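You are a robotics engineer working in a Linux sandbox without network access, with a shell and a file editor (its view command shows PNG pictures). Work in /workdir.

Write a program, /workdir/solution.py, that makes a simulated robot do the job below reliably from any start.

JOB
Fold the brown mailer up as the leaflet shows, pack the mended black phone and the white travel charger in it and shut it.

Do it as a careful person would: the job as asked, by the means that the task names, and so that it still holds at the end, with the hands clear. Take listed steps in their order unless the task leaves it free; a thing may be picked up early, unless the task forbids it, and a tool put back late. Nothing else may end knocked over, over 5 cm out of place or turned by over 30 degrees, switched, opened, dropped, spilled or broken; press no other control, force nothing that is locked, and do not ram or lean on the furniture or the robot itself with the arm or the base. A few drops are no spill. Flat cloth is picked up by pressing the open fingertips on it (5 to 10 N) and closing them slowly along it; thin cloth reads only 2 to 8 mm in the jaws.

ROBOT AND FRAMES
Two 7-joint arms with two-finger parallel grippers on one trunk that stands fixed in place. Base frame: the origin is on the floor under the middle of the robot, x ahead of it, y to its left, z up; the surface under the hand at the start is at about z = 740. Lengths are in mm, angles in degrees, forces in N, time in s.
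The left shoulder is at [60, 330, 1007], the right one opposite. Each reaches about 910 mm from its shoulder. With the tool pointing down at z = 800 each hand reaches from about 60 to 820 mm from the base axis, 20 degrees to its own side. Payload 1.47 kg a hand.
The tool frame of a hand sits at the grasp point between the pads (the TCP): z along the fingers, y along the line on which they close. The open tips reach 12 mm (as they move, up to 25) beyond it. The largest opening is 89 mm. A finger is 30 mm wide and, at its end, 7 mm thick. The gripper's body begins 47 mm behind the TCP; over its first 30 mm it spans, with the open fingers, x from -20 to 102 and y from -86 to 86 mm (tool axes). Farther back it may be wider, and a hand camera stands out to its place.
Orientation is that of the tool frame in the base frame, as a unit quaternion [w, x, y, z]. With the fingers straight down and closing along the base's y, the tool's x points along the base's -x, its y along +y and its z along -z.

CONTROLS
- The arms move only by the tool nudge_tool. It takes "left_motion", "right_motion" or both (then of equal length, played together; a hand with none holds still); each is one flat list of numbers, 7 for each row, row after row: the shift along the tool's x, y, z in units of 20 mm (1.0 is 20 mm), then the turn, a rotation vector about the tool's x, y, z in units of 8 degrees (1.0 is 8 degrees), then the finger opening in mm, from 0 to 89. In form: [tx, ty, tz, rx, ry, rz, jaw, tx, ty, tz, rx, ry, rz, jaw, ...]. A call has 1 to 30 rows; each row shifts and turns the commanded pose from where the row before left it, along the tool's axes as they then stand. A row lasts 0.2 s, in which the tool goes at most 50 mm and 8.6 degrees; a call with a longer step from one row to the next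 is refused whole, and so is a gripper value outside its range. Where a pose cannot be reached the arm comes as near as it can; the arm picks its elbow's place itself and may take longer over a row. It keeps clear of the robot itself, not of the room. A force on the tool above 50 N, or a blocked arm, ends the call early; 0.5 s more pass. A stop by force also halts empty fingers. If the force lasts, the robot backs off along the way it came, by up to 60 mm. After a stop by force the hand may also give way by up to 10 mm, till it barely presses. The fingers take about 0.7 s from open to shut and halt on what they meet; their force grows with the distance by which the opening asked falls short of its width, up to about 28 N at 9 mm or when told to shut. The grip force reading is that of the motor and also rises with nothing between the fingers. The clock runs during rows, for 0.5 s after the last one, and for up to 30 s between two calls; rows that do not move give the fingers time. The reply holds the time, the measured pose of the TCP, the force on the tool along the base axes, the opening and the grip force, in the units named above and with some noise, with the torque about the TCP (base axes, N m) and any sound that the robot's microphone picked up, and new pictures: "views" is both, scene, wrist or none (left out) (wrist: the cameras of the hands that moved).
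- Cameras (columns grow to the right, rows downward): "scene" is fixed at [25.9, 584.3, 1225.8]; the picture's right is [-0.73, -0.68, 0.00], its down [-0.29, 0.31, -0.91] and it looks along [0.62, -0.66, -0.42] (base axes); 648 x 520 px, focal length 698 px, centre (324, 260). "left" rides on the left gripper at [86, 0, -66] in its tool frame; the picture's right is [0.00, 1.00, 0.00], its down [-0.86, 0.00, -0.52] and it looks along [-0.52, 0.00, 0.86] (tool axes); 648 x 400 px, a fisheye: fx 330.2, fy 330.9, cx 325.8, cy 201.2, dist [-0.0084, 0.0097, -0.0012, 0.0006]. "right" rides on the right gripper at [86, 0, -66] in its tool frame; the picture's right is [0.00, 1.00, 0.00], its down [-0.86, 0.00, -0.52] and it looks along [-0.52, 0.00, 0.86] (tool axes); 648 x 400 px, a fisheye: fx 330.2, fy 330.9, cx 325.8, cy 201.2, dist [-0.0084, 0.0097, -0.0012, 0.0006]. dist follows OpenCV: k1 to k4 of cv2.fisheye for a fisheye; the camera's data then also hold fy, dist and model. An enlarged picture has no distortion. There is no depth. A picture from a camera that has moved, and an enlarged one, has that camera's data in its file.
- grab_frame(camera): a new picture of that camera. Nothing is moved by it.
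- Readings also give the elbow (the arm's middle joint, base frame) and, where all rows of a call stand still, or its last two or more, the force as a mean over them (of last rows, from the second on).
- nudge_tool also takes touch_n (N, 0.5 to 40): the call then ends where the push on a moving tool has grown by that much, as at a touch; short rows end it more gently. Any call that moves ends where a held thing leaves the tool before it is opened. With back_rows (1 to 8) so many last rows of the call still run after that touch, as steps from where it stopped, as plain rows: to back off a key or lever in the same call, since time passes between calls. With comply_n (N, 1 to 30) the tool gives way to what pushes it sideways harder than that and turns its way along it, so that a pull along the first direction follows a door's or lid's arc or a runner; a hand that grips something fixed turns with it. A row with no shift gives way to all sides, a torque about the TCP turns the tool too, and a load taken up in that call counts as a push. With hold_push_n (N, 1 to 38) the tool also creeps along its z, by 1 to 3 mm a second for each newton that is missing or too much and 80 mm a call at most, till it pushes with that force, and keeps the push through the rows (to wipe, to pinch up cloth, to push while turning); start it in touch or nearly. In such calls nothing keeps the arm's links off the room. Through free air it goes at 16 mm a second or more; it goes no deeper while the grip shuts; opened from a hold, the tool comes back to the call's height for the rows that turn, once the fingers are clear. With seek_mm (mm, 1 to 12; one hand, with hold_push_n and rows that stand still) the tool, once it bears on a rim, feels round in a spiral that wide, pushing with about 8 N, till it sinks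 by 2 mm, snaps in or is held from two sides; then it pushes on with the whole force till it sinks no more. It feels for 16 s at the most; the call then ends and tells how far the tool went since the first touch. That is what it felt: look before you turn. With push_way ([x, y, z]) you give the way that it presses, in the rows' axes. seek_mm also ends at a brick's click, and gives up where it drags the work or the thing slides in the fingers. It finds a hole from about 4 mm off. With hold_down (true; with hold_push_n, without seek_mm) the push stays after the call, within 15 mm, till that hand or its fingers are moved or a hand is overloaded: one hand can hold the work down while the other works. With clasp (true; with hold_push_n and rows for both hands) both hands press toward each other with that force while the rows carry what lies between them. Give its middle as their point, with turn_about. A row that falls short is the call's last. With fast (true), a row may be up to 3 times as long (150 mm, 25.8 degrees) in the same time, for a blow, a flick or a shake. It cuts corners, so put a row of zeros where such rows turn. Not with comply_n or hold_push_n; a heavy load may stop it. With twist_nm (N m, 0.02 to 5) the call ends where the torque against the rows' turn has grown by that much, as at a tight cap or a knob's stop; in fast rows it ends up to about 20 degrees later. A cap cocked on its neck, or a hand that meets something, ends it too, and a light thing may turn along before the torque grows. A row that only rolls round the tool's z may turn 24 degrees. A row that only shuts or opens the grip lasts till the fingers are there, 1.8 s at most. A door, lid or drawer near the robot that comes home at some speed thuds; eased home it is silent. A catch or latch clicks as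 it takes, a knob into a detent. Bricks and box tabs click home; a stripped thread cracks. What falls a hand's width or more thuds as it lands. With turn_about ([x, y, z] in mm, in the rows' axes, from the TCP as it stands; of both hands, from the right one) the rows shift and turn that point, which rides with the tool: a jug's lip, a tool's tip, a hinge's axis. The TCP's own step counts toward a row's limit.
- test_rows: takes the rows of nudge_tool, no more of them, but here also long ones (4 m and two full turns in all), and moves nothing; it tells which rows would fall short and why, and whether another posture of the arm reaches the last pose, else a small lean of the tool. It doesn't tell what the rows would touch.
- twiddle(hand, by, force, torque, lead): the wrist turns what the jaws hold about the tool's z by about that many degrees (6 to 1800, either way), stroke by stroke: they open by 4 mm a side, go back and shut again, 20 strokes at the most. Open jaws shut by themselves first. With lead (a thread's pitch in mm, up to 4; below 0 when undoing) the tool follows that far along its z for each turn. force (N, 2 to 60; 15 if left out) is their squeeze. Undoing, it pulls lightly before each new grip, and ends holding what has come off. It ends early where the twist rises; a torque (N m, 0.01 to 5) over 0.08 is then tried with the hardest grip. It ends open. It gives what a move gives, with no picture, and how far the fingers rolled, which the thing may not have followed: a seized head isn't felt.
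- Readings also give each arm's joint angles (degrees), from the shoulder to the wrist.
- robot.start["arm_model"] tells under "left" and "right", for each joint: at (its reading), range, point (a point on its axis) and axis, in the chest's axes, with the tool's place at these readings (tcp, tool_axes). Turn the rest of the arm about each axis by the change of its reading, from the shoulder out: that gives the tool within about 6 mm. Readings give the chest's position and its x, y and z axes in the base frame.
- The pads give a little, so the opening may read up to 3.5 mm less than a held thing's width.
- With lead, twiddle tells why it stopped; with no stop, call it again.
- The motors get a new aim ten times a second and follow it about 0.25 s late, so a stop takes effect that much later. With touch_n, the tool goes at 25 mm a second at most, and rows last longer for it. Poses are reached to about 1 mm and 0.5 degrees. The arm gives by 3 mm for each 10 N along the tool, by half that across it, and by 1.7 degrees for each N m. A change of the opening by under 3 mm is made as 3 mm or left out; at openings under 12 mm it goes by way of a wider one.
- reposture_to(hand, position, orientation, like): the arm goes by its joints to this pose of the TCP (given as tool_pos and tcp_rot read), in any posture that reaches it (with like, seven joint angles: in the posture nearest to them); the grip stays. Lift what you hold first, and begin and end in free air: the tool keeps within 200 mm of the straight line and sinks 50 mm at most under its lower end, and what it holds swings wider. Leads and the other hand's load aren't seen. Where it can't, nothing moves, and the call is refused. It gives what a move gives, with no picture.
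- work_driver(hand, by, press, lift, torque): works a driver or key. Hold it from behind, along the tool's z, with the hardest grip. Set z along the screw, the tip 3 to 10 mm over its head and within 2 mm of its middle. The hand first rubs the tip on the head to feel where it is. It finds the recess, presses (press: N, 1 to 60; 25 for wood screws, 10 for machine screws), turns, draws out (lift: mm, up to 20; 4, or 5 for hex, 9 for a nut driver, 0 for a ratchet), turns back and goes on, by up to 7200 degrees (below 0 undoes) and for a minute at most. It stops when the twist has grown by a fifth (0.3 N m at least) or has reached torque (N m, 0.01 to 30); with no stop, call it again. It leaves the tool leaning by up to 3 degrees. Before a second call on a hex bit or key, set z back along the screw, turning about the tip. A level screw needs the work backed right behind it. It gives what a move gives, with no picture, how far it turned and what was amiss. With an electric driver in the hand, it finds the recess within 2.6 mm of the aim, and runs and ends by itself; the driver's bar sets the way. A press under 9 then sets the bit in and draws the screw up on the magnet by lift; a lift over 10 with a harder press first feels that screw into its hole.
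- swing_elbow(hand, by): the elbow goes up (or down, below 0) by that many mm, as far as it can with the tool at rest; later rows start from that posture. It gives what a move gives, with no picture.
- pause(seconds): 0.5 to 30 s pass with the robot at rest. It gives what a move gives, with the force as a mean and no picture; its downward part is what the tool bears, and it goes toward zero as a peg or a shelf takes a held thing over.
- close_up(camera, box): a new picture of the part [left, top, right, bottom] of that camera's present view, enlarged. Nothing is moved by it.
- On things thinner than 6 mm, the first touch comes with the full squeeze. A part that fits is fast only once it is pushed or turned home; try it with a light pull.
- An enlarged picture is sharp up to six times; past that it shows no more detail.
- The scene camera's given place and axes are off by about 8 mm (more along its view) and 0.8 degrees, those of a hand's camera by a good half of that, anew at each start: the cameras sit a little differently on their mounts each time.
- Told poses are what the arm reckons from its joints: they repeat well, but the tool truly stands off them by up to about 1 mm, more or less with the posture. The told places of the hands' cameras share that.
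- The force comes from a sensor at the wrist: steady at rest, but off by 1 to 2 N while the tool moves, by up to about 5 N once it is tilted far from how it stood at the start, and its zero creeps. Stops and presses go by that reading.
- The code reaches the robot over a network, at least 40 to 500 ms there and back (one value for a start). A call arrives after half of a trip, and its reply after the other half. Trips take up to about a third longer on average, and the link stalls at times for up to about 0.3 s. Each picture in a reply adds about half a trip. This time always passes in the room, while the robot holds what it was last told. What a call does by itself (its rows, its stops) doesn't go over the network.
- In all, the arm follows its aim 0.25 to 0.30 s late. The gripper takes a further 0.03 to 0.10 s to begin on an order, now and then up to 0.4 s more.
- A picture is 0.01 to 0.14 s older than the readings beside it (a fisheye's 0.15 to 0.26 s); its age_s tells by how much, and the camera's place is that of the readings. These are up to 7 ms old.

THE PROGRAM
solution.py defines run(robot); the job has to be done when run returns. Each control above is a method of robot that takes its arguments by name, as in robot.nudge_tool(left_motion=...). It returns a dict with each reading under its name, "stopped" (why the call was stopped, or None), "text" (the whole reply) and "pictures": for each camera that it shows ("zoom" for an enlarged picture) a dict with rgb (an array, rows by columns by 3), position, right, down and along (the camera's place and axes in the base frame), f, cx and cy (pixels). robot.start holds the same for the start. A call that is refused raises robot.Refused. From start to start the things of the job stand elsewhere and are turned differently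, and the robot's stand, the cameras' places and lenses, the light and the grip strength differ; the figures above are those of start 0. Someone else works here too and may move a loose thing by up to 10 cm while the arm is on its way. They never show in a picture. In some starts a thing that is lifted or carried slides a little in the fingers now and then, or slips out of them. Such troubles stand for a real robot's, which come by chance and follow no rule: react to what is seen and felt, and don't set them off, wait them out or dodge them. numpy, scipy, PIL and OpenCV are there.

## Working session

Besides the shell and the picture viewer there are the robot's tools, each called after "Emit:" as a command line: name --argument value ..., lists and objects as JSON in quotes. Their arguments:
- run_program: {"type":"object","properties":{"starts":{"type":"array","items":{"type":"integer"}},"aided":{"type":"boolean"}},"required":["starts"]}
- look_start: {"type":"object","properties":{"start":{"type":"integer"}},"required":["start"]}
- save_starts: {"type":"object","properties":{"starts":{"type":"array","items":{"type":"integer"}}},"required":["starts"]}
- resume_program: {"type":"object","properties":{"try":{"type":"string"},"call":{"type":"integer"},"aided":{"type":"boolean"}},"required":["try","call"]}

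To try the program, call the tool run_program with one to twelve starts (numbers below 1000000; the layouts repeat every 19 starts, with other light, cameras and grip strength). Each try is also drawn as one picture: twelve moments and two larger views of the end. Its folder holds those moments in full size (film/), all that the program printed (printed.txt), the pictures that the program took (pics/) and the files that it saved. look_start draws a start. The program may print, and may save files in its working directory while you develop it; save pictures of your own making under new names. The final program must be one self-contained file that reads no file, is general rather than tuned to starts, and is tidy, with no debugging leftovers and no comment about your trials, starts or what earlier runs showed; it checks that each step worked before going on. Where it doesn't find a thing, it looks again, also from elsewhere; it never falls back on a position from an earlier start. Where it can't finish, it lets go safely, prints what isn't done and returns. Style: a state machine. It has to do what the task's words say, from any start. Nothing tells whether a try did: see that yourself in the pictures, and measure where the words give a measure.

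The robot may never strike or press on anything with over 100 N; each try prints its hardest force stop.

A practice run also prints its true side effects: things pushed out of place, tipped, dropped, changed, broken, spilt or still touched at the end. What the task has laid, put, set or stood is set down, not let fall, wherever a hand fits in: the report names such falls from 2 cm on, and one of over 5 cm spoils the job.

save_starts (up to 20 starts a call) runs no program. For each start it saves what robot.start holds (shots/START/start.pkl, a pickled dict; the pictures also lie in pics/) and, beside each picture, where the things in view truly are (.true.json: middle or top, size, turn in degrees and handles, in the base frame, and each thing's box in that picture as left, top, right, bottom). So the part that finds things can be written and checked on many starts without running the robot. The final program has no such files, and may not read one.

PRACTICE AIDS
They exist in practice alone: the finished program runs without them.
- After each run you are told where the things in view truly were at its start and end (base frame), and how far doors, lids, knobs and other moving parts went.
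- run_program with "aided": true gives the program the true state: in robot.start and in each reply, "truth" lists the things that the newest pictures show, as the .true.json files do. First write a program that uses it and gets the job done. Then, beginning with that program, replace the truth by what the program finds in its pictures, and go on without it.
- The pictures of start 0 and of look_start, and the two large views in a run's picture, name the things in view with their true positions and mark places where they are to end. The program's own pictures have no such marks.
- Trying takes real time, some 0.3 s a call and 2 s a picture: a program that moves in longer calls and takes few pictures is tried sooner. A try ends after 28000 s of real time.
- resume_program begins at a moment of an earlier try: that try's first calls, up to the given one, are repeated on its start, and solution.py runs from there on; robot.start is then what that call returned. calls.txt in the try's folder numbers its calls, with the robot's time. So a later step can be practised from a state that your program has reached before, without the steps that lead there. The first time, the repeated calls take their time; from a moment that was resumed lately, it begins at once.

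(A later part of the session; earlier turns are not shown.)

```bash
cd /workdir/dev; ls -la; cat core.py; cat dbg.py; cat mk.sh; cat e6.py
```

```text
total 76
drwxr-xr-x 2 agent agent 4096 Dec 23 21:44 .
drwxr-xr-x 9 agent agent 4096 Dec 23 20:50 ..
-rw-r--r-- 1 agent agent 6858 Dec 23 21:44 core.py
-rw-r--r-- 1 agent agent 1965 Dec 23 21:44 dbg.py
-rw-r--r-- 1 agent agent 1213 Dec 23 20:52 e1.py
-rw-r--r-- 1 agent agent 1589 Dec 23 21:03 e2.py
-rw-r--r-- 1 agent agent 1552 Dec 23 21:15 e3.py
-rw-r--r-- 1 agent agent 1292 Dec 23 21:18 e4.py
-rw-r--r-- 1 agent agent 1033 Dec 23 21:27 e5.py
-rw-r--r-- 1 agent agent 1403 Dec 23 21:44 e6.py
-rw-r--r-- 1 agent agent 2409 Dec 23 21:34 geo.py
-rw-r--r-- 1 agent agent 1679 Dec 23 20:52 kin.py
-rwxr-xr-x 1 agent agent  120 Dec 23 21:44 mk.sh
-rw-r--r-- 1 agent agent  395 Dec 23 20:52 t1.py
-rw-r--r-- 1 agent agent  557 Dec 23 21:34 t2.py
-rw-r--r-- 1 agent agent 1240 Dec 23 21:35 t3.py
-rw-r--r-- 1 agent agent 5985 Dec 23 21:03 xlib.py
import numpy as np
from scipy.spatial.transform import Rotation

X, Y, Z = np.eye(3)
HANDS = ("left", "right")
SIGN = {"left": 1, "right": -1}
HAND = {1: "left", -1: "right"}


class Trouble(Exception):
    """A step did not work."""


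def vec(*a):
    return np.array(a, float)


def unit(v):
    v = np.asarray(v, float)
    return v / np.linalg.norm(v)


def sind(a):
    return np.sin(np.radians(a))


def cosd(a):
    return np.cos(np.radians(a))


def wrap(a):
    return (a + 180.0) % 360.0 - 180.0


def rot(axis, deg):
    return Rotation.from_rotvec(unit(axis) * np.radians(deg)).as_matrix()


def rotvec(R):
    return Rotation.from_matrix(R).as_rotvec()


def turn(v):
    return Rotation.from_rotvec(v).as_matrix()


def tool_axes(along, cam):
    """Tool orientation with the fingers along `along` and the camera towards `cam`."""
    z = unit(along)
    x = unit(cam - z * (cam @ z))
    return np.column_stack([x, np.cross(z, x), z])


def lean(deg, toward):
    """Direction of the fingers of a downward hand whose wrist leans towards `toward`."""
    return -(sind(deg) * unit(toward) + cosd(deg) * Z)


def tip_reach(jaw):
    """How far the fingertips stand beyond the TCP at this opening."""
    return np.sqrt(55.0 ** 2 - (jaw / 2 - 9.0) ** 2) - 29.9


class Pose:
    """A hand's TCP, orientation and opening."""

    def __init__(self, p, R, jaw):
        self.p, self.R, self.jaw = np.array(p, float), R, float(jaw)

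    @property
    def tip(self):
        return self.p + self.R[:, 2] * tip_reach(self.jaw)

    def shifted(self, d):
        return Pose(self.p + d, self.R, self.jaw)

    def opened(self, jaw):
        return Pose(self.p, self.R, jaw)


class Frame:
    """The mailer's floor: u across, v from the front wall to the lid, z up from the table."""

    def __init__(self, o, yaw, mirror=1):
        self.o, self.yaw, self.mirror = np.array(o, float), yaw, mirror
        self.M = rot(Z, yaw) @ np.diag([mirror, 1.0, 1.0])

    def mirrored(self, mirror):
        return Frame(self.o, self.yaw, mirror)

    def world(self, p):
        return self.o + np.asarray(p, float) @ self.M.T

    def local(self, p):
        return (np.asarray(p, float) - self.o) @ self.M

    def way(self, d):
        return self.M @ np.asarray(d, float)

    def pose(self, at, along, cam, jaw=0, side=None, by=0.0):
        """Pose with the fingertips' middle at `at`, or the point `by` mm towards `side` of it."""
        R = tool_axes(self.way(along), self.way(cam))
        p = self.world(at) - R[:, 2] * tip_reach(jaw)
        if side is not None:
            s = self.way(side)
            p = p - by * unit(s - R[:, 2] * (s @ R[:, 2]))
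        return Pose(p, R, jaw)


class Hands:
    """Turns paths of poses into rows and keeps track of both hands."""

    def __init__(self, robot):
        self.robot = robot
        self.reply = robot.start
        self.sounds = []
        self.aim = {h: self.read(h) for h in HANDS}
        for a in self.aim.values():
            a.jaw = min(89.0, round(a.jaw))

    def read(self, h):
        w, x, y, z = self.reply[h + "_tcp_rot"]
        return Pose(self.reply[h + "_tool_pos"], Rotation.from_quat([x, y, z, w]).as_matrix(),
                    self.reply[h + "_width"])

    def force(self, h):
        return np.array(self.reply.get(h + "_mean force") or self.reply[h + "_force"], float)

    def width(self, h):
        return self.reply[h + "_width"]

    def sync(self, h):
        self.aim[h] = self.read(h).opened(self.aim[h].jaw)

    def rows(self, h, path):
        at, out = self.aim[h], []
        for to in path:
            out += [*(at.R.T @ (to.p - at.p) / 20), *(np.degrees(rotvec(at.R.T @ to.R)) / 8), to.jaw]
            at = to
        return [round(float(v), 5) for v in out]

    def play(self, paths, **options):
        """Runs the paths, one pose a row; returns True if a touch ended them."""
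        n = max(len(p) for p in paths.values())
        paths = {h: list(p) + [p[-1]] * (n - len(p)) for h, p in paths.items()}
        for i in range(0, n, 30):
            part = {h: p[i:i + 30] for h, p in paths.items()}
            extra = {k: v for k, v in options.items() if k != "views" or i + 30 >= n}
            self.reply = self.robot.nudge_tool(**{h + "_motion": self.rows(h, p) for h, p in part.items()}, **extra)
            stopped, text = self.reply["stopped"], self.reply["text"]
            short = "out of reach" in text
            self.note(self.reply)
            for h, p in part.items():
                self.aim[h] = p[-1]
                if stopped or short or "hold_push_n" in options:
                    self.sync(h)
            if short or (stopped and "as much as was asked" not in stopped):
                raise Trouble(stopped or "a pose is out of reach")
            if stopped:
                return True
        return False

    def note(self, reply):
        pass

    def path(self, h, goals, step=40.0, spin=8.0):
        """Rows through the goals: the fingertips go straight, and the wrist turns the way its joint allows."""
        at, out = self.aim[h], []
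        for to in goals:
            (t0, a0), (t1, a1) = self.split(h, at.R), self.split(h, to.R)
            if np.linalg.norm(rotvec(at.R.T @ to.R)) < 0.6:
                a1 = a0 + wrap(a1 - a0)
            angle = np.hypot(np.degrees(np.linalg.norm(t1 - t0)), a1 - a0)
            n = int(max(1, np.ceil(np.linalg.norm(to.p - at.p) / step), np.ceil(1.15 * angle / spin)))
            p0, p1 = at.p + at.R[:, 2] * 20, to.p + to.R[:, 2] * 20
            for k in np.arange(1, n + 1) / n:
                R = turn(t0 + (t1 - t0) * k) @ rot(Z, a0 + (a1 - a0) * k) @ np.diag([1.0, -1.0, -1.0])
                out.append(Pose(p0 + (p1 - p0) * k - R[:, 2] * 20, R, to.jaw))
            at = to
        return out

    @staticmethod
    def split(h, R):
        """An orientation as a lean and a heading of the camera; the heading never passes the own shoulder."""
        axis = np.cross(-Z, R[:, 2])
        size = np.linalg.norm(axis)
        tilt = axis / max(size, 1e-9) * np.arctan2(size, -R[2, 2])
        x = turn(-tilt) @ R[:, 0]
        return tilt, wrap(np.degrees(np.arctan2(x[1], x[0])) + 40 * SIGN[h]) - 40 * SIGN[h]

    def go(self, h, *goals, step=40.0, spin=8.0, **options):
        return self.play({h: self.path(h, goals, step, spin)}, **options)

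    def go_both(self, goals, step=40.0, spin=8.0, **options):
        return self.play({h: self.path(h, g, step, spin) for h, g in goals.items()}, **options)

    def shift(self, h, d, **options):
        return self.go(h, self.aim[h].shifted(np.asarray(d, float)), **options)

    def grip(self, h, jaw):
        self.play({h: [self.aim[h].opened(jaw)]})
        return self.width(h)

    def wait(self, seconds):
        self.reply = self.robot.pause(seconds=seconds)
        self.note(self.reply)

np.set_printoptions(precision=1, suppress=True, linewidth=200)
TRUE = {}
FRESH = []
def _note(self, r):
    if r.get('truth') is not None:
        FRESH[:] = [t['name'].replace('brown mailer ', '') for t in r['truth']]
        for t in r['truth']: TRUE[t['name'].replace('brown mailer ', '')] = t
    extra = [l for l in r['text'].split('\n') if l and not l.startswith(('left_', 'right_', 'chest', 'time_s', 'left joints allow', 'right joints allow')) and 'as much as was asked' not in l and 'f, cx and cy' not in l]
    if extra: print('   >>', ' | '.join(extra)[:300])
Hands.note = _note
def true_frame():
    m = TRUE['brown mailer']; yaw = m['yaw']
    a = np.array(m['centre'][:2]); R = rot(Z, yaw)[:2, :2]
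    piv = {'back wall': (0, 51.5), 'front wall': (0, -51.5), 'left outer wall': (-88.3, 0), 'right outer wall': (88.3, 0)}
    P = [(np.zeros(2), a)] + [(np.array(v), np.array(TRUE[n]['pivot'][:2])) for n, v in piv.items() if n in FRESH]
    L = np.array([p[0] for p in P]); Wd = np.array([p[1] for p in P])
    if len(P) > 2:
        l, w = L - L.mean(0), Wd - Wd.mean(0)
        y2 = np.degrees(np.arctan2((l[:, 0] * w[:, 1] - l[:, 1] * w[:, 0]).sum(), (l * w).sum()))
        yaw += .5 * np.clip(wrap(y2 - yaw), -.9, .9)
    o = (Wd - L @ rot(Z, yaw)[:2, :2].T).mean(0)
    return Frame([*o, 740], yaw)
def angles(tag=''):
    m = TRUE['brown mailer']
    short = lambda n: ''.join(w[0] for w in n.split()) if n != 'lid' else n
    print('   ', tag, 'box', m['centre'], m['yaw'], m['tilt'], ' '.join(f"{short(n)}={TRUE[n]['now']:.0f}" for n in sorted(FRESH) if 'now' in TRUE[n] and abs(TRUE[n]['now']) > 1.4))
def peek(H, cam='scene', tag=''):
    H.note(H.robot.grab_frame(camera=cam)); angles(tag)
def rep(H, B, tag='', hands=HANDS):
    print(f"[{H.reply['time_s']:.0f}] {tag}", *[f"| {h[0]} tip{B.local(H.read(h).tip)} F{H.force(h) @ B.M} w{H.width(h)}" for h in hands])
def joints(H, h): print('   ', h, np.round(H.reply[h + '_joint angles']))
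#!/bin/bash
cd /workdir/dev; cat core.py dbg.py "$@" > /workdir/solution.py; python3 -m py_compile /workdir/solution.py
def run(robot):
    H = Hands(robot); H.note(robot.start); B = true_frame(); angles('start')
    h = 'left'
    # open fingertips on the floor, turn by +45 twice
    P = lambda B, z: B.pose((0, 0, z), -Z, Y, 89)
    H.go_both({'left': [B.pose((-60, 0, 200), -Z, Y, 89)], 'right': [Pose((400, -330, 1000), H.aim['right'].R, 0)]})
    H.go(h, P(B, 14))
    H.go(h, P(B, -5), step=3, touch_n=3); rep(H, B, 'touch')
    z = B.local(H.aim[h].tip)[2]
    for n, (y0, y1) in ((5, (0, 30)), (10, (30, 60))):
        H.play({h: [H.aim[h]] * 3}, hold_push_n=n); z = B.local(H.aim[h].tip)[2]; rep(H, B, 'press')
        H.play({h: [P(Frame(B.o, B.yaw + a), z) for a in np.arange(y0 + 3, y1 + 1, 3)]}, hold_push_n=n, views='wrist'); rep(H, B, 'turned'); angles(); print(H.reply['left_torque'])
    B2 = Frame(B.o + vec(15, -35, 0), B.yaw + 60)
    H.go(h, P(B2, z), step=5, hold_push_n=6, views='wrist'); rep(H, B, 'moved'); angles()
    H.shift(h, 40 * Z)
    # the same on the outer wall
    B = true_frame()
    Q = lambda B, z: B.pose((-119, 0, z), -Z, X, 80)
    H.go(h, Q(B, 14)); H.go(h, Q(B, -5), step=3, touch_n=3); H.play({h: [H.aim[h]] * 3}, hold_push_n=6); z = B.local(H.aim[h].tip)[2]
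    H.play({h: [Q(Frame(B.o, B.yaw + a), z) for a in np.arange(3, 31, 3)]}, hold_push_n=6, views='wrist'); rep(H, B, 'turned'); angles(); print(H.reply['left_torque'])
    H.shift(h, 100 * Z, views='scene'); angles()
```

```bash
cd /workdir/dev; cat kin.py; cat geo.py; cat ../tmp/rect.py; ls ../runs; cat ../shots/11/pics/*scene*.true.json | head -150
```

```text
class Arm:
    def __init__(s, m, chest=(0, 0, 1007)):
        s.at = np.array(m['at']); s.lo, s.hi = np.array(m['range']).T
        s.pt = np.array(m['point']) + chest; s.ax = np.array([unit(a) for a in m['axis']])
        s.tcp = np.array(m['tcp']) + chest
        u, _, vt = np.linalg.svd(np.array(m['tool_axes']).T); s.R0 = u @ vt
        s.K = np.array([[[0, -a[2], a[1]], [a[2], 0, -a[0]], [-a[1], a[0], 0]] for a in s.ax]); s.K2 = s.K @ s.K
    def fk(s, q):
        d = np.radians(q - s.at); Rs = np.eye(3) + np.sin(d)[:, None, None] * s.K + (1 - np.cos(d))[:, None, None] * s.K2
        R = np.eye(3); t = np.zeros(3); P = np.zeros((7, 3)); Ax = np.zeros((7, 3))
        for i in range(7):
            P[i] = R @ s.pt[i] + t; Ax[i] = R @ s.ax[i]
            R = R @ Rs[i]; t = P[i] - R @ s.pt[i]
        return R @ s.tcp + t, R @ s.R0, P, Ax
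    def ik(s, p, R, q, n=40, centre=0.0):
        q = np.array(q, float); mid = (s.lo + s.hi) / 2
        for it in range(n):
            a, Q, P, Ax = s.fk(q)
            e = np.r_[(p - a) / 300, Rot.from_matrix(R @ Q.T).as_rotvec()]
            if np.linalg.norm(e) < 1e-3 and (centre == 0 or it > n - 5): break
            J = np.vstack([np.cross(Ax, a - P).T / 300, Ax.T])
            Ji = J.T @ np.linalg.inv(J @ J.T + 1e-3 * np.eye(6))
            dq = Ji @ e
            if centre and it < n - 8:
                g = -((q - mid) / (s.hi - mid)) ** 7 * centre
                dq += g - Ji @ (J @ g)
            dq *= min(1, .4 / (np.abs(dq).max() + 1e-9))
            q = np.clip(q + np.degrees(dq), s.lo + 2, s.hi - 2)
        return q, np.linalg.norm(e)
    def margin(s, q): return np.minimum(q - s.lo, s.hi - q).min()
exec(open('/workdir/dev/xlib.py').read()); exec(open('/workdir/dev/kin.py').read())
import cv2, pickle, itertools
from scipy.spatial import ConvexHull
def project(cam,P):
    d=P-np.array(cam['position']); x=d@np.array(cam['right']); y=d@np.array(cam['down']); z=d@np.array(cam['along'])
    if cam.get('model')=='fisheye':
        r=np.hypot(x,y)+1e-9; th=np.arctan2(r,z); k=cam['dist']; t=th*(1+k[0]*th**2+k[1]*th**4+k[2]*th**6+k[3]*th**8)
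        return np.stack([cam['cx']+cam['f']*t*x/r, cam['cy']+cam['fy']*t*y/r],-1)
    return np.stack([cam['cx']+cam['f']*x/z, cam['cy']+cam['f']*y/z],-1)
def prism(yz, x0, x1): return np.array([(x, y, z) for x in (x0, x1) for y, z in yz], float)
def cuboid(c, h): return np.array([np.array(c) + np.array(s) * h for s in itertools.product((-1, 1), repeat=3)], float)
def bar(a, b, r, x):
    a, b = np.array(a, float), np.array(b, float); d = unit(b - a); n = np.array([-d[1], d[0]])
    return prism([a - d * r * .7 + n * r * .7, a - d * r * .7 - n * r * .7, a + n * r, a - n * r, b + n * r, b - n * r, b + d * r * .7 + n * r * .7, b + d * r * .7 - n * r * .7], -x, x)
def gripper(w):
    t = tip(w); h = w / 2; parts = {}
    for s in (1, -1):
        m = np.array([1, s, 1])
        parts['pad%d' % s] = prism([(h, t), (h + 4, t), (h + 7, t - 3), (h + 7, t - 38), (h, t - 38)], -15, 15) * m
        parts['fing%d' % s] = prism([(h + 6, t - 8), (h + 12, t - 12), (h + 14, t - 34), (h + 32, t - 57), (h + 32, t - 65), (h + 24, t - 67), (h + 4, t - 48), (h + 1, t - 38)], -10, 10) * m
        parts['outer%d' % s] = bar((35, -91), (h + 26, t - 61), 10, 9) * m
        parts['inner%d' % s] = bar((20, -76), (h + 11, t - 46), 6, 16) * m
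    parts['body'] = np.vstack([cuboid((0, 0, -49), A(18, 40, 2)), cuboid((0, 0, -70), A(22, 50, 2)), cuboid((0, 0, -125), A(30, 42, 2))])
    ring = np.array([(40 * cosd(a), 40 * sind(a)) for a in range(0, 360, 30)])
    parts['wrist'] = np.array([(x, y, z) for x, y in ring for z in (-125, -290)])
    parts['cam'] = cuboid((0, 0, 0), A(12, 13, 12)) @ rot(Y, -31).T + A(92, 0, -76)
    parts['strut'] = np.vstack([cuboid((30, 0, -122), A(4, 5, 4)), cuboid((88, 0, -80), A(4, 5, 4))])
    parts['rear'] = cuboid((-45, 0, -105), A(10, 20, 18))
    return parts
def draw(im, cam, pts, col, k=1):
    uv = project(cam, pts) * k
    cv2.polylines(im, [cv2.convexHull(uv.astype(np.float32)).astype(np.int32)], True, col, 1, cv2.LINE_AA)
import json, numpy as np, cv2, sys
def project(cam,P):
    d=P-np.array(cam['position']); x=d@np.array(cam['right']); y=d@np.array(cam['down']); z=d@np.array(cam['along'])
    if cam.get('model')=='fisheye':
        r=np.hypot(x,y)+1e-9; th=np.arctan2(r,z); k=cam['dist']; t=th*(1+k[0]*th**2+k[1]*th**4+k[2]*th**6+k[3]*th**8)
        return np.stack([cam['cx']+cam['f']*t*x/r, cam['cy']+cam['fy']*t*y/r],-1)
    return np.stack([cam['cx']+cam['f']*x/z, cam['cy']+cam['f']*y/z],-1)
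if __name__=='__main__':
    cam=json.load(open('runs/002_start0/pics/006_zoom.json')); im=cv2.imread('runs/002_start0/pics/006_zoom.png')
    S=2.5
    u,v=np.meshgrid(np.arange(-240,240,1/S),np.arange(290,-140,-1/S))
    a=np.radians(-77.6); P=np.stack([436+u*np.cos(a)-v*np.sin(a),-89+u*np.sin(a)+v*np.cos(a),0*u+743],-1)
    uv=project(cam,P).astype(np.float32)
    o=cv2.remap(im,uv[...,0],uv[...,1],cv2.INTER_CUBIC)
    for x in range(-240,240,20): cv2.line(o,(int((x+240)*S),0),(int((x+240)*S),12),(255,255,255)); cv2.putText(o,str(x),(int((x+240)*S)-10,24),0,.35,(255,255,255))
    for y in range(-140,290,20): cv2.line(o,(0,int((290-y)*S)),(12,int((290-y)*S)),(255,255,255)); cv2.putText(o,str(y),(14,int((290-y)*S)+4),0,.35,(255,255,255))
    cv2.imwrite('tmp/rect.png',o)
002_start0
003_start0
004_start0
005_start11
006_start11
007_start11
008_start11
009_start11
010_start0
011_start0
012_start0
013_start11
{"time_s": 0.0, "things": [{"name": "brown mailer", "centre": [493.0, -6.0, 741.0], "size": [176.0, 103.0, 3.0], "yaw": -90.0, "tilt": 0, "foot_top_z": [740.0, 743.0], "box": [248, 281, 382, 366]}, {"name": "mended black phone", "centre": [528.0, -349.0, 748.0], "size": [48.0, 110.0, 16.0], "yaw": -25.0, "tilt": 0, "foot_top_z": [740.0, 756.0], "box": [382, 206, 445, 236]}, {"name": "brown mailer inside", "top": [497.0, -6.0, 743.0], "size": [132.0, 76.0], "yaw": -90.0}, {"name": "white travel charger", "centre": [544.0, 284.0, 751.0], "size": [38.0, 66.0, 22.0], "yaw": 104.0, "tilt": 0, "foot_top_z": [740.0, 762.0], "box": [94, 395, 159, 440]}, {"name": "brown mailer right back ear", "centre": [573.0, -113.0, 741.0], "handles": [[569.0, -130.0, 741.0]], "moves": "turns", "axis": [-1.0, 0.01, 0.0], "pivot": [575.0, -91.0, 741.0], "now": 0.0, "shut_open": [90.0, 0.0],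 "box": [294, 262, 337, 282]}, {"name": "brown mailer right inner wall", "centre": [492.0, -191.0, 741.0], "handles": [[492.0, -214.0, 741.0]], "moves": "turns", "axis": [-1.0, 0.01, 0.0], "pivot": [492.0, -162.0, 741.0], "now": -0.0, "shut_open": [90.0, 0.0], "box": [351, 250, 420, 283]}, {"name": "brown mailer right lid wing", "centre": [655.0, -106.0, 741.0], "handles": [[665.0, -128.0, 741.0]], "moves": "turns", "axis": [-1.0, 0.01, 0.0], "pivot": [653.0, -83.0, 741.0], "now": 0.0, "shut_open": [90.0, 0.0], "box": [245, 247, 292, 273]}, {"name": "brown mailer right wall top", "centre": [492.0, -158.0, 741.0], "moves": "turns", "axis": [-1.0, 0.01, 0.0], "pivot": [492.0, -155.0, 741.0], "now": -0.0, "shut_open": [90.0, 0.0], "box": [349, 264, 403, 283]}, {"name": "brown mailer right outer wall", "centre": [492.0, -125.0, 741.0], "moves": "turns", "axis": [-1.0, 0.01, 0.0], "pivot": [492.0, -94.0, 741.0], "now": -0.0, "shut_open": [90.0, 0.0], "box": [325, 265, 404, 303]}, {"name": "brown mailer left front ear", "centre": [413.0, 102.0, 741.0], "handles": [[417.0, 119.0, 741.0]], "moves": "turns", "axis": [1.0, -0.01, 0.0], "pivot": [411.0, 80.0, 741.0], "now": -0.0, "shut_open": [90.0, 0.0], "box": [291, 364, 349, 398]}, {"name": "brown mailer lid", "centre": [655.0, -6.0, 741.0], "moves": "turns", "axis": [-0.01, -1.0, 0.0], "pivot": [606.0, -6.0, 741.0], "now": -0.0, "shut_open": [90.0, 0.0], "box": [171, 255, 288, 319]}, {"name": "brown mailer back wall", "centre": [575.0, -6.0, 741.0], "moves": "turns", "axis": [-0.01, -1.0, 0.0], "pivot": [545.0, -6.0, 741.0], "now": -0.0, "shut_open": [90.0, 0.0], "box": [216, 271, 323, 336]}, {"name": "brown mailer left outer wall", "centre": [494.0, 114.0, 741.0], "moves": "turns", "axis": [1.0, -0.01, 0.0], "pivot": [494.0, 83.0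, 741.0], "now": -0.0, "shut_open": [90.0, 0.0], "box": [215, 337, 309, 393]}, {"name": "brown mailer front wall", "centre": [411.0, -5.0, 741.0], "moves": "turns", "axis": [0.01, 1.0, 0.0], "pivot": [442.0, -5.0, 741.0], "now": 0.0, "shut_open": [90.0, 0.0], "box": [310, 303, 418, 383]}, {"name": "brown mailer right front ear", "centre": [412.0, -113.0, 741.0], "handles": [[416.0, -129.0, 741.0]], "moves": "turns", "axis": [-1.0, 0.01, 0.0], "pivot": [410.0, -90.0, 741.0], "now": -0.0, "shut_open": [90.0, 0.0], "box": [383, 290, 423, 316]}, {"name": "brown mailer left wall top", "centre": [494.0, 147.0, 741.0], "moves": "turns", "axis": [1.0, -0.01, 0.0], "pivot": [494.0, 144.0, 741.0], "now": -0.0, "shut_open": [90.0, 0.0], "box": [214, 361, 276, 394]}]}
```

View /workdir/start0/pics/000_scene.png

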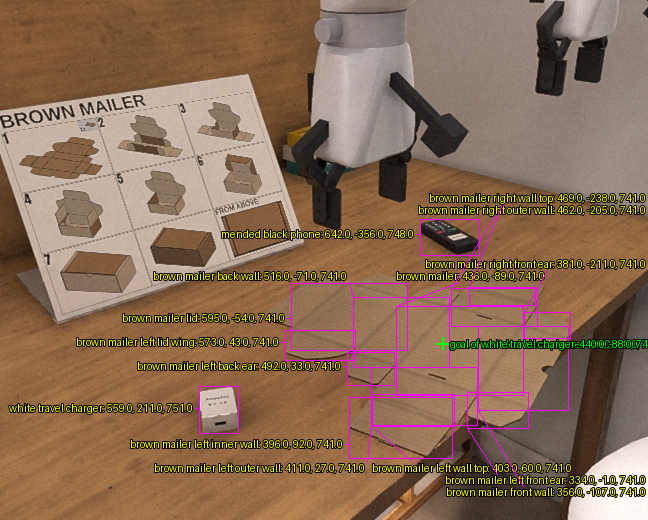

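```bash
cd /workdir; ls runs/002_start0/pics runs/003_start0/pics tmp; cat dev/e2.py dev/e3.py dev/e4.py dev/e5.py; python3 -c "
import pickle
s=pickle.load(open('shots/11/start.pkl','rb')); print(s.keys()); print(s['text']); print(s['arm_model']['left'])"
```

```text
runs/002_start0/pics:
000_left.json
000_left.png
000_right.json
000_right.png
000_scene.json
000_scene.png
001_zoom.json
001_zoom.png
002_zoom.json
002_zoom.png
003_zoom.json
003_zoom.png
004_zoom.json
004_zoom.png
005_zoom.json
005_zoom.png
006_zoom.json
006_zoom.png

runs/003_start0/pics:
000_left.json
000_left.png
000_right.json
000_right.png
000_scene.json
000_scene.png
012_zoom.json
012_zoom.png
019_zoom.json
019_zoom.png

tmp:
g.png
m0.png
m1.png
m2.png
m3.png
rect.png
rect.py
top.png
def run(robot):
    b = Bot(robot); b.box(); b.angles('start')
    D = frame(-Z, x=-Y)
    b.hold('right', (30, 0, 3), rot(Y, 20) @ D, 15); b.rep('press')
    h = 'left'
    V = [('side', frame(-Z, x=X), 0, (15, 0, 0)),
         ('side30', rot(Y, -30) @ frame(-Z, x=X), 0, (-15, 0, 0)),
         ('pad', rot(Y, -5) @ frame(-Z, x=Y), 60, (0, -30, 0)),
         ('back20', rot(Y, -20) @ frame(-Z, x=Y), 0, (0, -7, 0)),
         ('back50', rot(Y, -50) @ frame(-Z, x=Y), 0, (0, -7, 0)),
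         ]
    for name, R, jaw, off in V:
        off = A(*off)
        print('==', name, R @ off)
        u0 = -250 if name == 'side30' else -230
        b.go(h, b.tp((u0, 28, 70), R, jaw, off)); b.go(h, b.tp((u0, 28, 8), R, jaw, off))
        b.go(h, b.tp((u0, 28, -8), R, jaw, off), v=1.5, touch_n=3)
        p = b.B(b.pose(h)[0] + b.pose(h)[1] @ (A(0, 0, tip(jaw)) + off)); print('table', p, b.F(h))
        b.by(h, (0, 0, 0.9)); F0 = b.F(h); print('clear', F0)
        b.by(h, (8, 0, 0), v=2)
        for i in range(36):
            b.by(h, (1, 0, 0)); f = b.Rb.T @ (b.F(h) - F0)
            if abs(f[0]) > 2.5: break
        p = b.B(b.pose(h)[0] + b.pose(h)[1] @ (A(0, 0, tip(jaw)) + off)); print('edge', i, p, f)
        p0 = b.cmd[h][0]
        for dz in (3, 8, 15):
            b.go(h, (p0 + b.Rb @ A(59 - np.sqrt(59**2 - dz**2) + .1 * dz, 0, dz),), v=1, views='wrist')
            print(dz, b.Rb.T @ (b.F(h) - F0), [b.ang('left ' + n) for n in ('inner wall', 'wall top', 'outer wall')], b.T['brown mailer']['centre'])
        b.by(h, (-15, 0, 0)); b.by(h, (0, 0, 50), views='wrist'); b.angles()
def run(robot):
    b = Bot(robot); b.box(); b.angles('start')
    b.go('left', b.tp((-150, -128, 250), frame(-Z, x=-Y)))
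    b.hold('right', (-15, 25, 3), rot(X, -5) @ rot(Y, 30) @ frame(-Z, x=A(-.1, 1, 0)), 20); b.rep('press')
    h = 'left'
    R = frame(-Z, x=-Y); off = A(-15, 0, 0); u = -22
    P = lambda v, z, t=0: b.tp((u, v, z), rot(X, t) @ R, 0, off)
    b.go(h, P(-118, 70), P(-118, 8))
    b.go(h, P(-118, -8), v=1.5, touch_n=3)
    z0 = b.B(b.pose(h)[0])[2] - tip(0); print('table', z0)
    b.go(h, P(-113, z0 + .9)); F0 = b.F(h)
    v = -113
    for i in range(12):
        v += .7; b.go(h, P(v, z0 + .9)); f = b.Rb.T @ (b.F(h) - F0)
        if abs(f[1]) > 4: break
    print('edge', v, f); hv = v + 61
    for a0 in (0, 8, 16, 28):
        path = [P(hv - (61 - a / 30) * cosd(a), z0 + .9 + (61 - a / 30) * sind(a), 0) for a in np.arange(a0 + 2, a0 + (9 if a0 < 16 else 13), 2)]
        b.play({h: path}, views='wrist'); print(b.Rb.T @ (b.F(h) - F0), b.ang('front wall'))
    if b.ang('front wall') < 20: return
    def at(a, r=40): return P(hv - r * cosd(a) - 1.5 * sind(a), 1.5 + r * sind(a) - 1.5 * cosd(a), 12 if a < 100 else 0)
    a0 = 40
    for a in (60, 90, 120, 150):
        b.go(h, *[at(x) for x in np.arange(a0, a + 1, 10)], v=8, views='wrist'); f1 = b.F(h); a1 = b.ang('front wall')
        b.go(h, *[at(x) for x in np.arange(a - 10, 19, -10)], v=8, views='wrist'); f2 = b.F(h)
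        print(a, a1, '->', b.ang('front wall'), 'force', b.Rb.T @ (f1 - f2))
        a0 = 30
    robot.pause(seconds=5); b.look('left', 'later')
def run(robot):
    b = Bot(robot); b.box(); b.angles('start')
    b.go('left', b.tp((-150, -128, 250), frame(-Z, x=-Y)))
    b.hold('right', (10, 15, 3), rot(X, -5) @ rot(Y, 30) @ frame(-Z, x=A(-.1, 1, 0)), 20); b.rep('press')
    h = 'left'
    R = frame(-Z, x=Y); u = -55; off = A(15, 0, 0)
    R = frame(-Z, x=A(1, 0, 0)); off = A(0, -4, 0); u = -70
    R = frame(-Z, x=-Y); off = A(-15, 0, 0); u = -55
    P = lambda v, z, t=0: b.tp((u, v, z), rot(X, t) @ R, 0, off)
    b.go(h, P(-125, 70, 20), P(-125, -14, 25)); F0 = b.F(h)
    b.go(h, P(-106, -14, 25), v=3); print(b.Rb.T @ (b.F(h) - F0))
    hv = -50
    b.go(h, P(-100, 0, 25), v=2, views='wrist'); print(b.Rb.T @ (b.F(h) - F0), b.ang('front wall'))
    def at(a, r=42): return P(hv - r * cosd(a) - 1.5 * sind(a), 1.5 + r * sind(a) - 1.5 * cosd(a), 25 if a < 100 else 5)
    a0 = 10
    for a in (30, 60, 90, 120, 150):
        b.go(h, *[at(x) for x in np.arange(a0, a + 1, 10)], v=8, views='wrist'); f1 = b.F(h); a1 = b.ang('front wall')
        b.go(h, *[at(x) for x in np.arange(a - 10, -1, -10)], at(-5, 48), v=8, views='wrist'); f2 = b.F(h)
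        print(a, a1, '->', b.ang('front wall'), 'force', b.Rb.T @ (f1 - F0), b.Rb.T @ (f2 - F0), b.T['brown mailer'])
        a0 = 0
    robot.pause(seconds=5); b.look('left', 'later')
def run(robot):
    b = Bot(robot); b.o = A(442, -87, 740); b.Rb = rot(Z, -79); b.rep()
    h = 'left'
    R = frame(-Z, x=-Y); off = A(-15, 0, 0); u = -55
    P = lambda v, z, t=0: b.tp((u, v, z), rot(X, t) @ R, 0, off)
    hv = -51.5
    def at(a, r=48): return P(hv - r * cosd(a) - 1.5 * sind(a), 1.5 + r * sind(a) - 1.5 * cosd(a), 20 if a < 100 else 10)
    b.go('right', b.tp((25, 35, 30), rot(X, -5) @ rot(Y, 30) @ frame(-Z, x=A(-.1, 1, 0))))
    b.hold('right', (35, 30, 3), rot(X, -5) @ rot(Y, 35) @ frame(-Z, x=A(-.1, 1, 0)), 15)
    b.go(h, at(20), at(40), at(55)); F0 = b.F(h)
    a = 140
    for t in (0, 0, 0, 8, 25):
        b.go(h, *[at(x) for x in np.arange(70, a, 14)], at(a), v=15, views='wrist'); a1 = b.ang('front wall'); f1 = b.F(h) - F0
        if t: b.take(robot.pause(seconds=t))
        f2 = b.F(h) - F0
        b.go(h, *[at(x) for x in np.arange(a - 14, 55, -14)], v=15, views='wrist'); print(t, a1, f1, f2, b.ang('front wall'), b.ang('left front ear'))
    robot.pause(seconds=10); b.look('left', 'later')
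dict_keys(['stopped', 'text', 'time_s', 'left_tool_pos', 'left_tcp_rot', 'left_force', 'left_torque', 'left_width', 'left_grasp_force', 'left_joint angles', 'left_elbow', 'right_tool_pos', 'right_tcp_rot', 'right_force', 'right_torque', 'right_width', 'right_grasp_force', 'right_joint angles', 'right_elbow', 'chest position', 'chest axes', 'pictures', 'arm_model'])
time_s: 0.0
left_tool_pos: [376.9, 108.0, 1069.3]
left_tcp_rot: [-0.001, -0.001, 1.0, 0.0]
left_force: [0.0, 0.0, 0.0]
left_torque: [0.0, 0.0, 0.0]
left_width: 88.8
left_grasp_force: 0.1
left_joint angles: [44.2, -18.0, -7.8, 118.3, -2.4, 79.7, -142.6]
left_elbow: [35.1, 363.8, 1302.0]
right_tool_pos: [616.7, -239.8, 993.8]
right_tcp_rot: [0.0, -0.001, 1.0, 0.0]
right_force: [0.0, 0.0, 0.0]
right_torque: [0.0, 0.0, 0.0]
right_width: 88.8
right_grasp_force: 0.1
right_joint angles: [-31.5, 24.9, 51.0, 89.6, -19.8, 75.0, -158.0]
right_elbow: [212.0, -375.0, 1259.0]
chest position: [-0.0, 0.2, 1007.0]
chest axes: [[1.0, 0.0004, 0.0], [-0.0004, 1.0, 0.0], [0.0, 0.0, 1.0]]
{'at': [44.23, -18.02, -7.76, 118.25, -2.42, 79.71, -142.59], 'range': [[-175.0, 175.0], [-116.0, 118.0], [-175.0, 175.0], [-3.0, 181.0], [-175.0, 175.0], [-95.0, 178.0], [-175.0, 175.0]], 'point': [[60.0, 330.0, 0.0], [60.0, 330.0, 0.0], [-5.0, 393.2, 278.6], [35.4, 363.8, 294.7], [316.6, 153.9, 309.2], [316.6, 153.9, 309.2], [376.9, 107.9, 212.1]], 'axis': [[0.0, 0.0, -1.0], [0.6975, 0.7165, 0.0], [0.2217, -0.2158, -0.9509], [0.5992, 0.7995, -0.0418], [-0.7826, 0.5959, 0.1801], [0.6058, 0.7956, -0.0002], [0.0013, -0.0007, 1.0]], 'slides': [False, False, False, False, False, False, False], 'tcp': [376.7, 108.0, 62.3], 'tool_axes': [[-1.0, -0.0022, 0.0013], [-0.0022, 1.0, 0.0007], [-0.0013, 0.0007, -1.0]]}
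```

```bash
cd /workdir; python3 -c "
import cv2,numpy as np
ims=[cv2.imread(f'runs/002_start0/pics/00{i}_zoom.png') for i in range(1,7)]
print([i.shape for i in ims])
ims=[cv2.resize(i,(600,600)) for i in ims]
cv2.imwrite('tmp/leaf.png',np.vstack([np.hstack(ims[:3]),np.hstack(ims[3:])]))"
```

```text
[(520, 648, 3), (520, 648, 3), (520, 648, 3), (520, 648, 3), (520, 648, 3), (648, 648, 3)]
```

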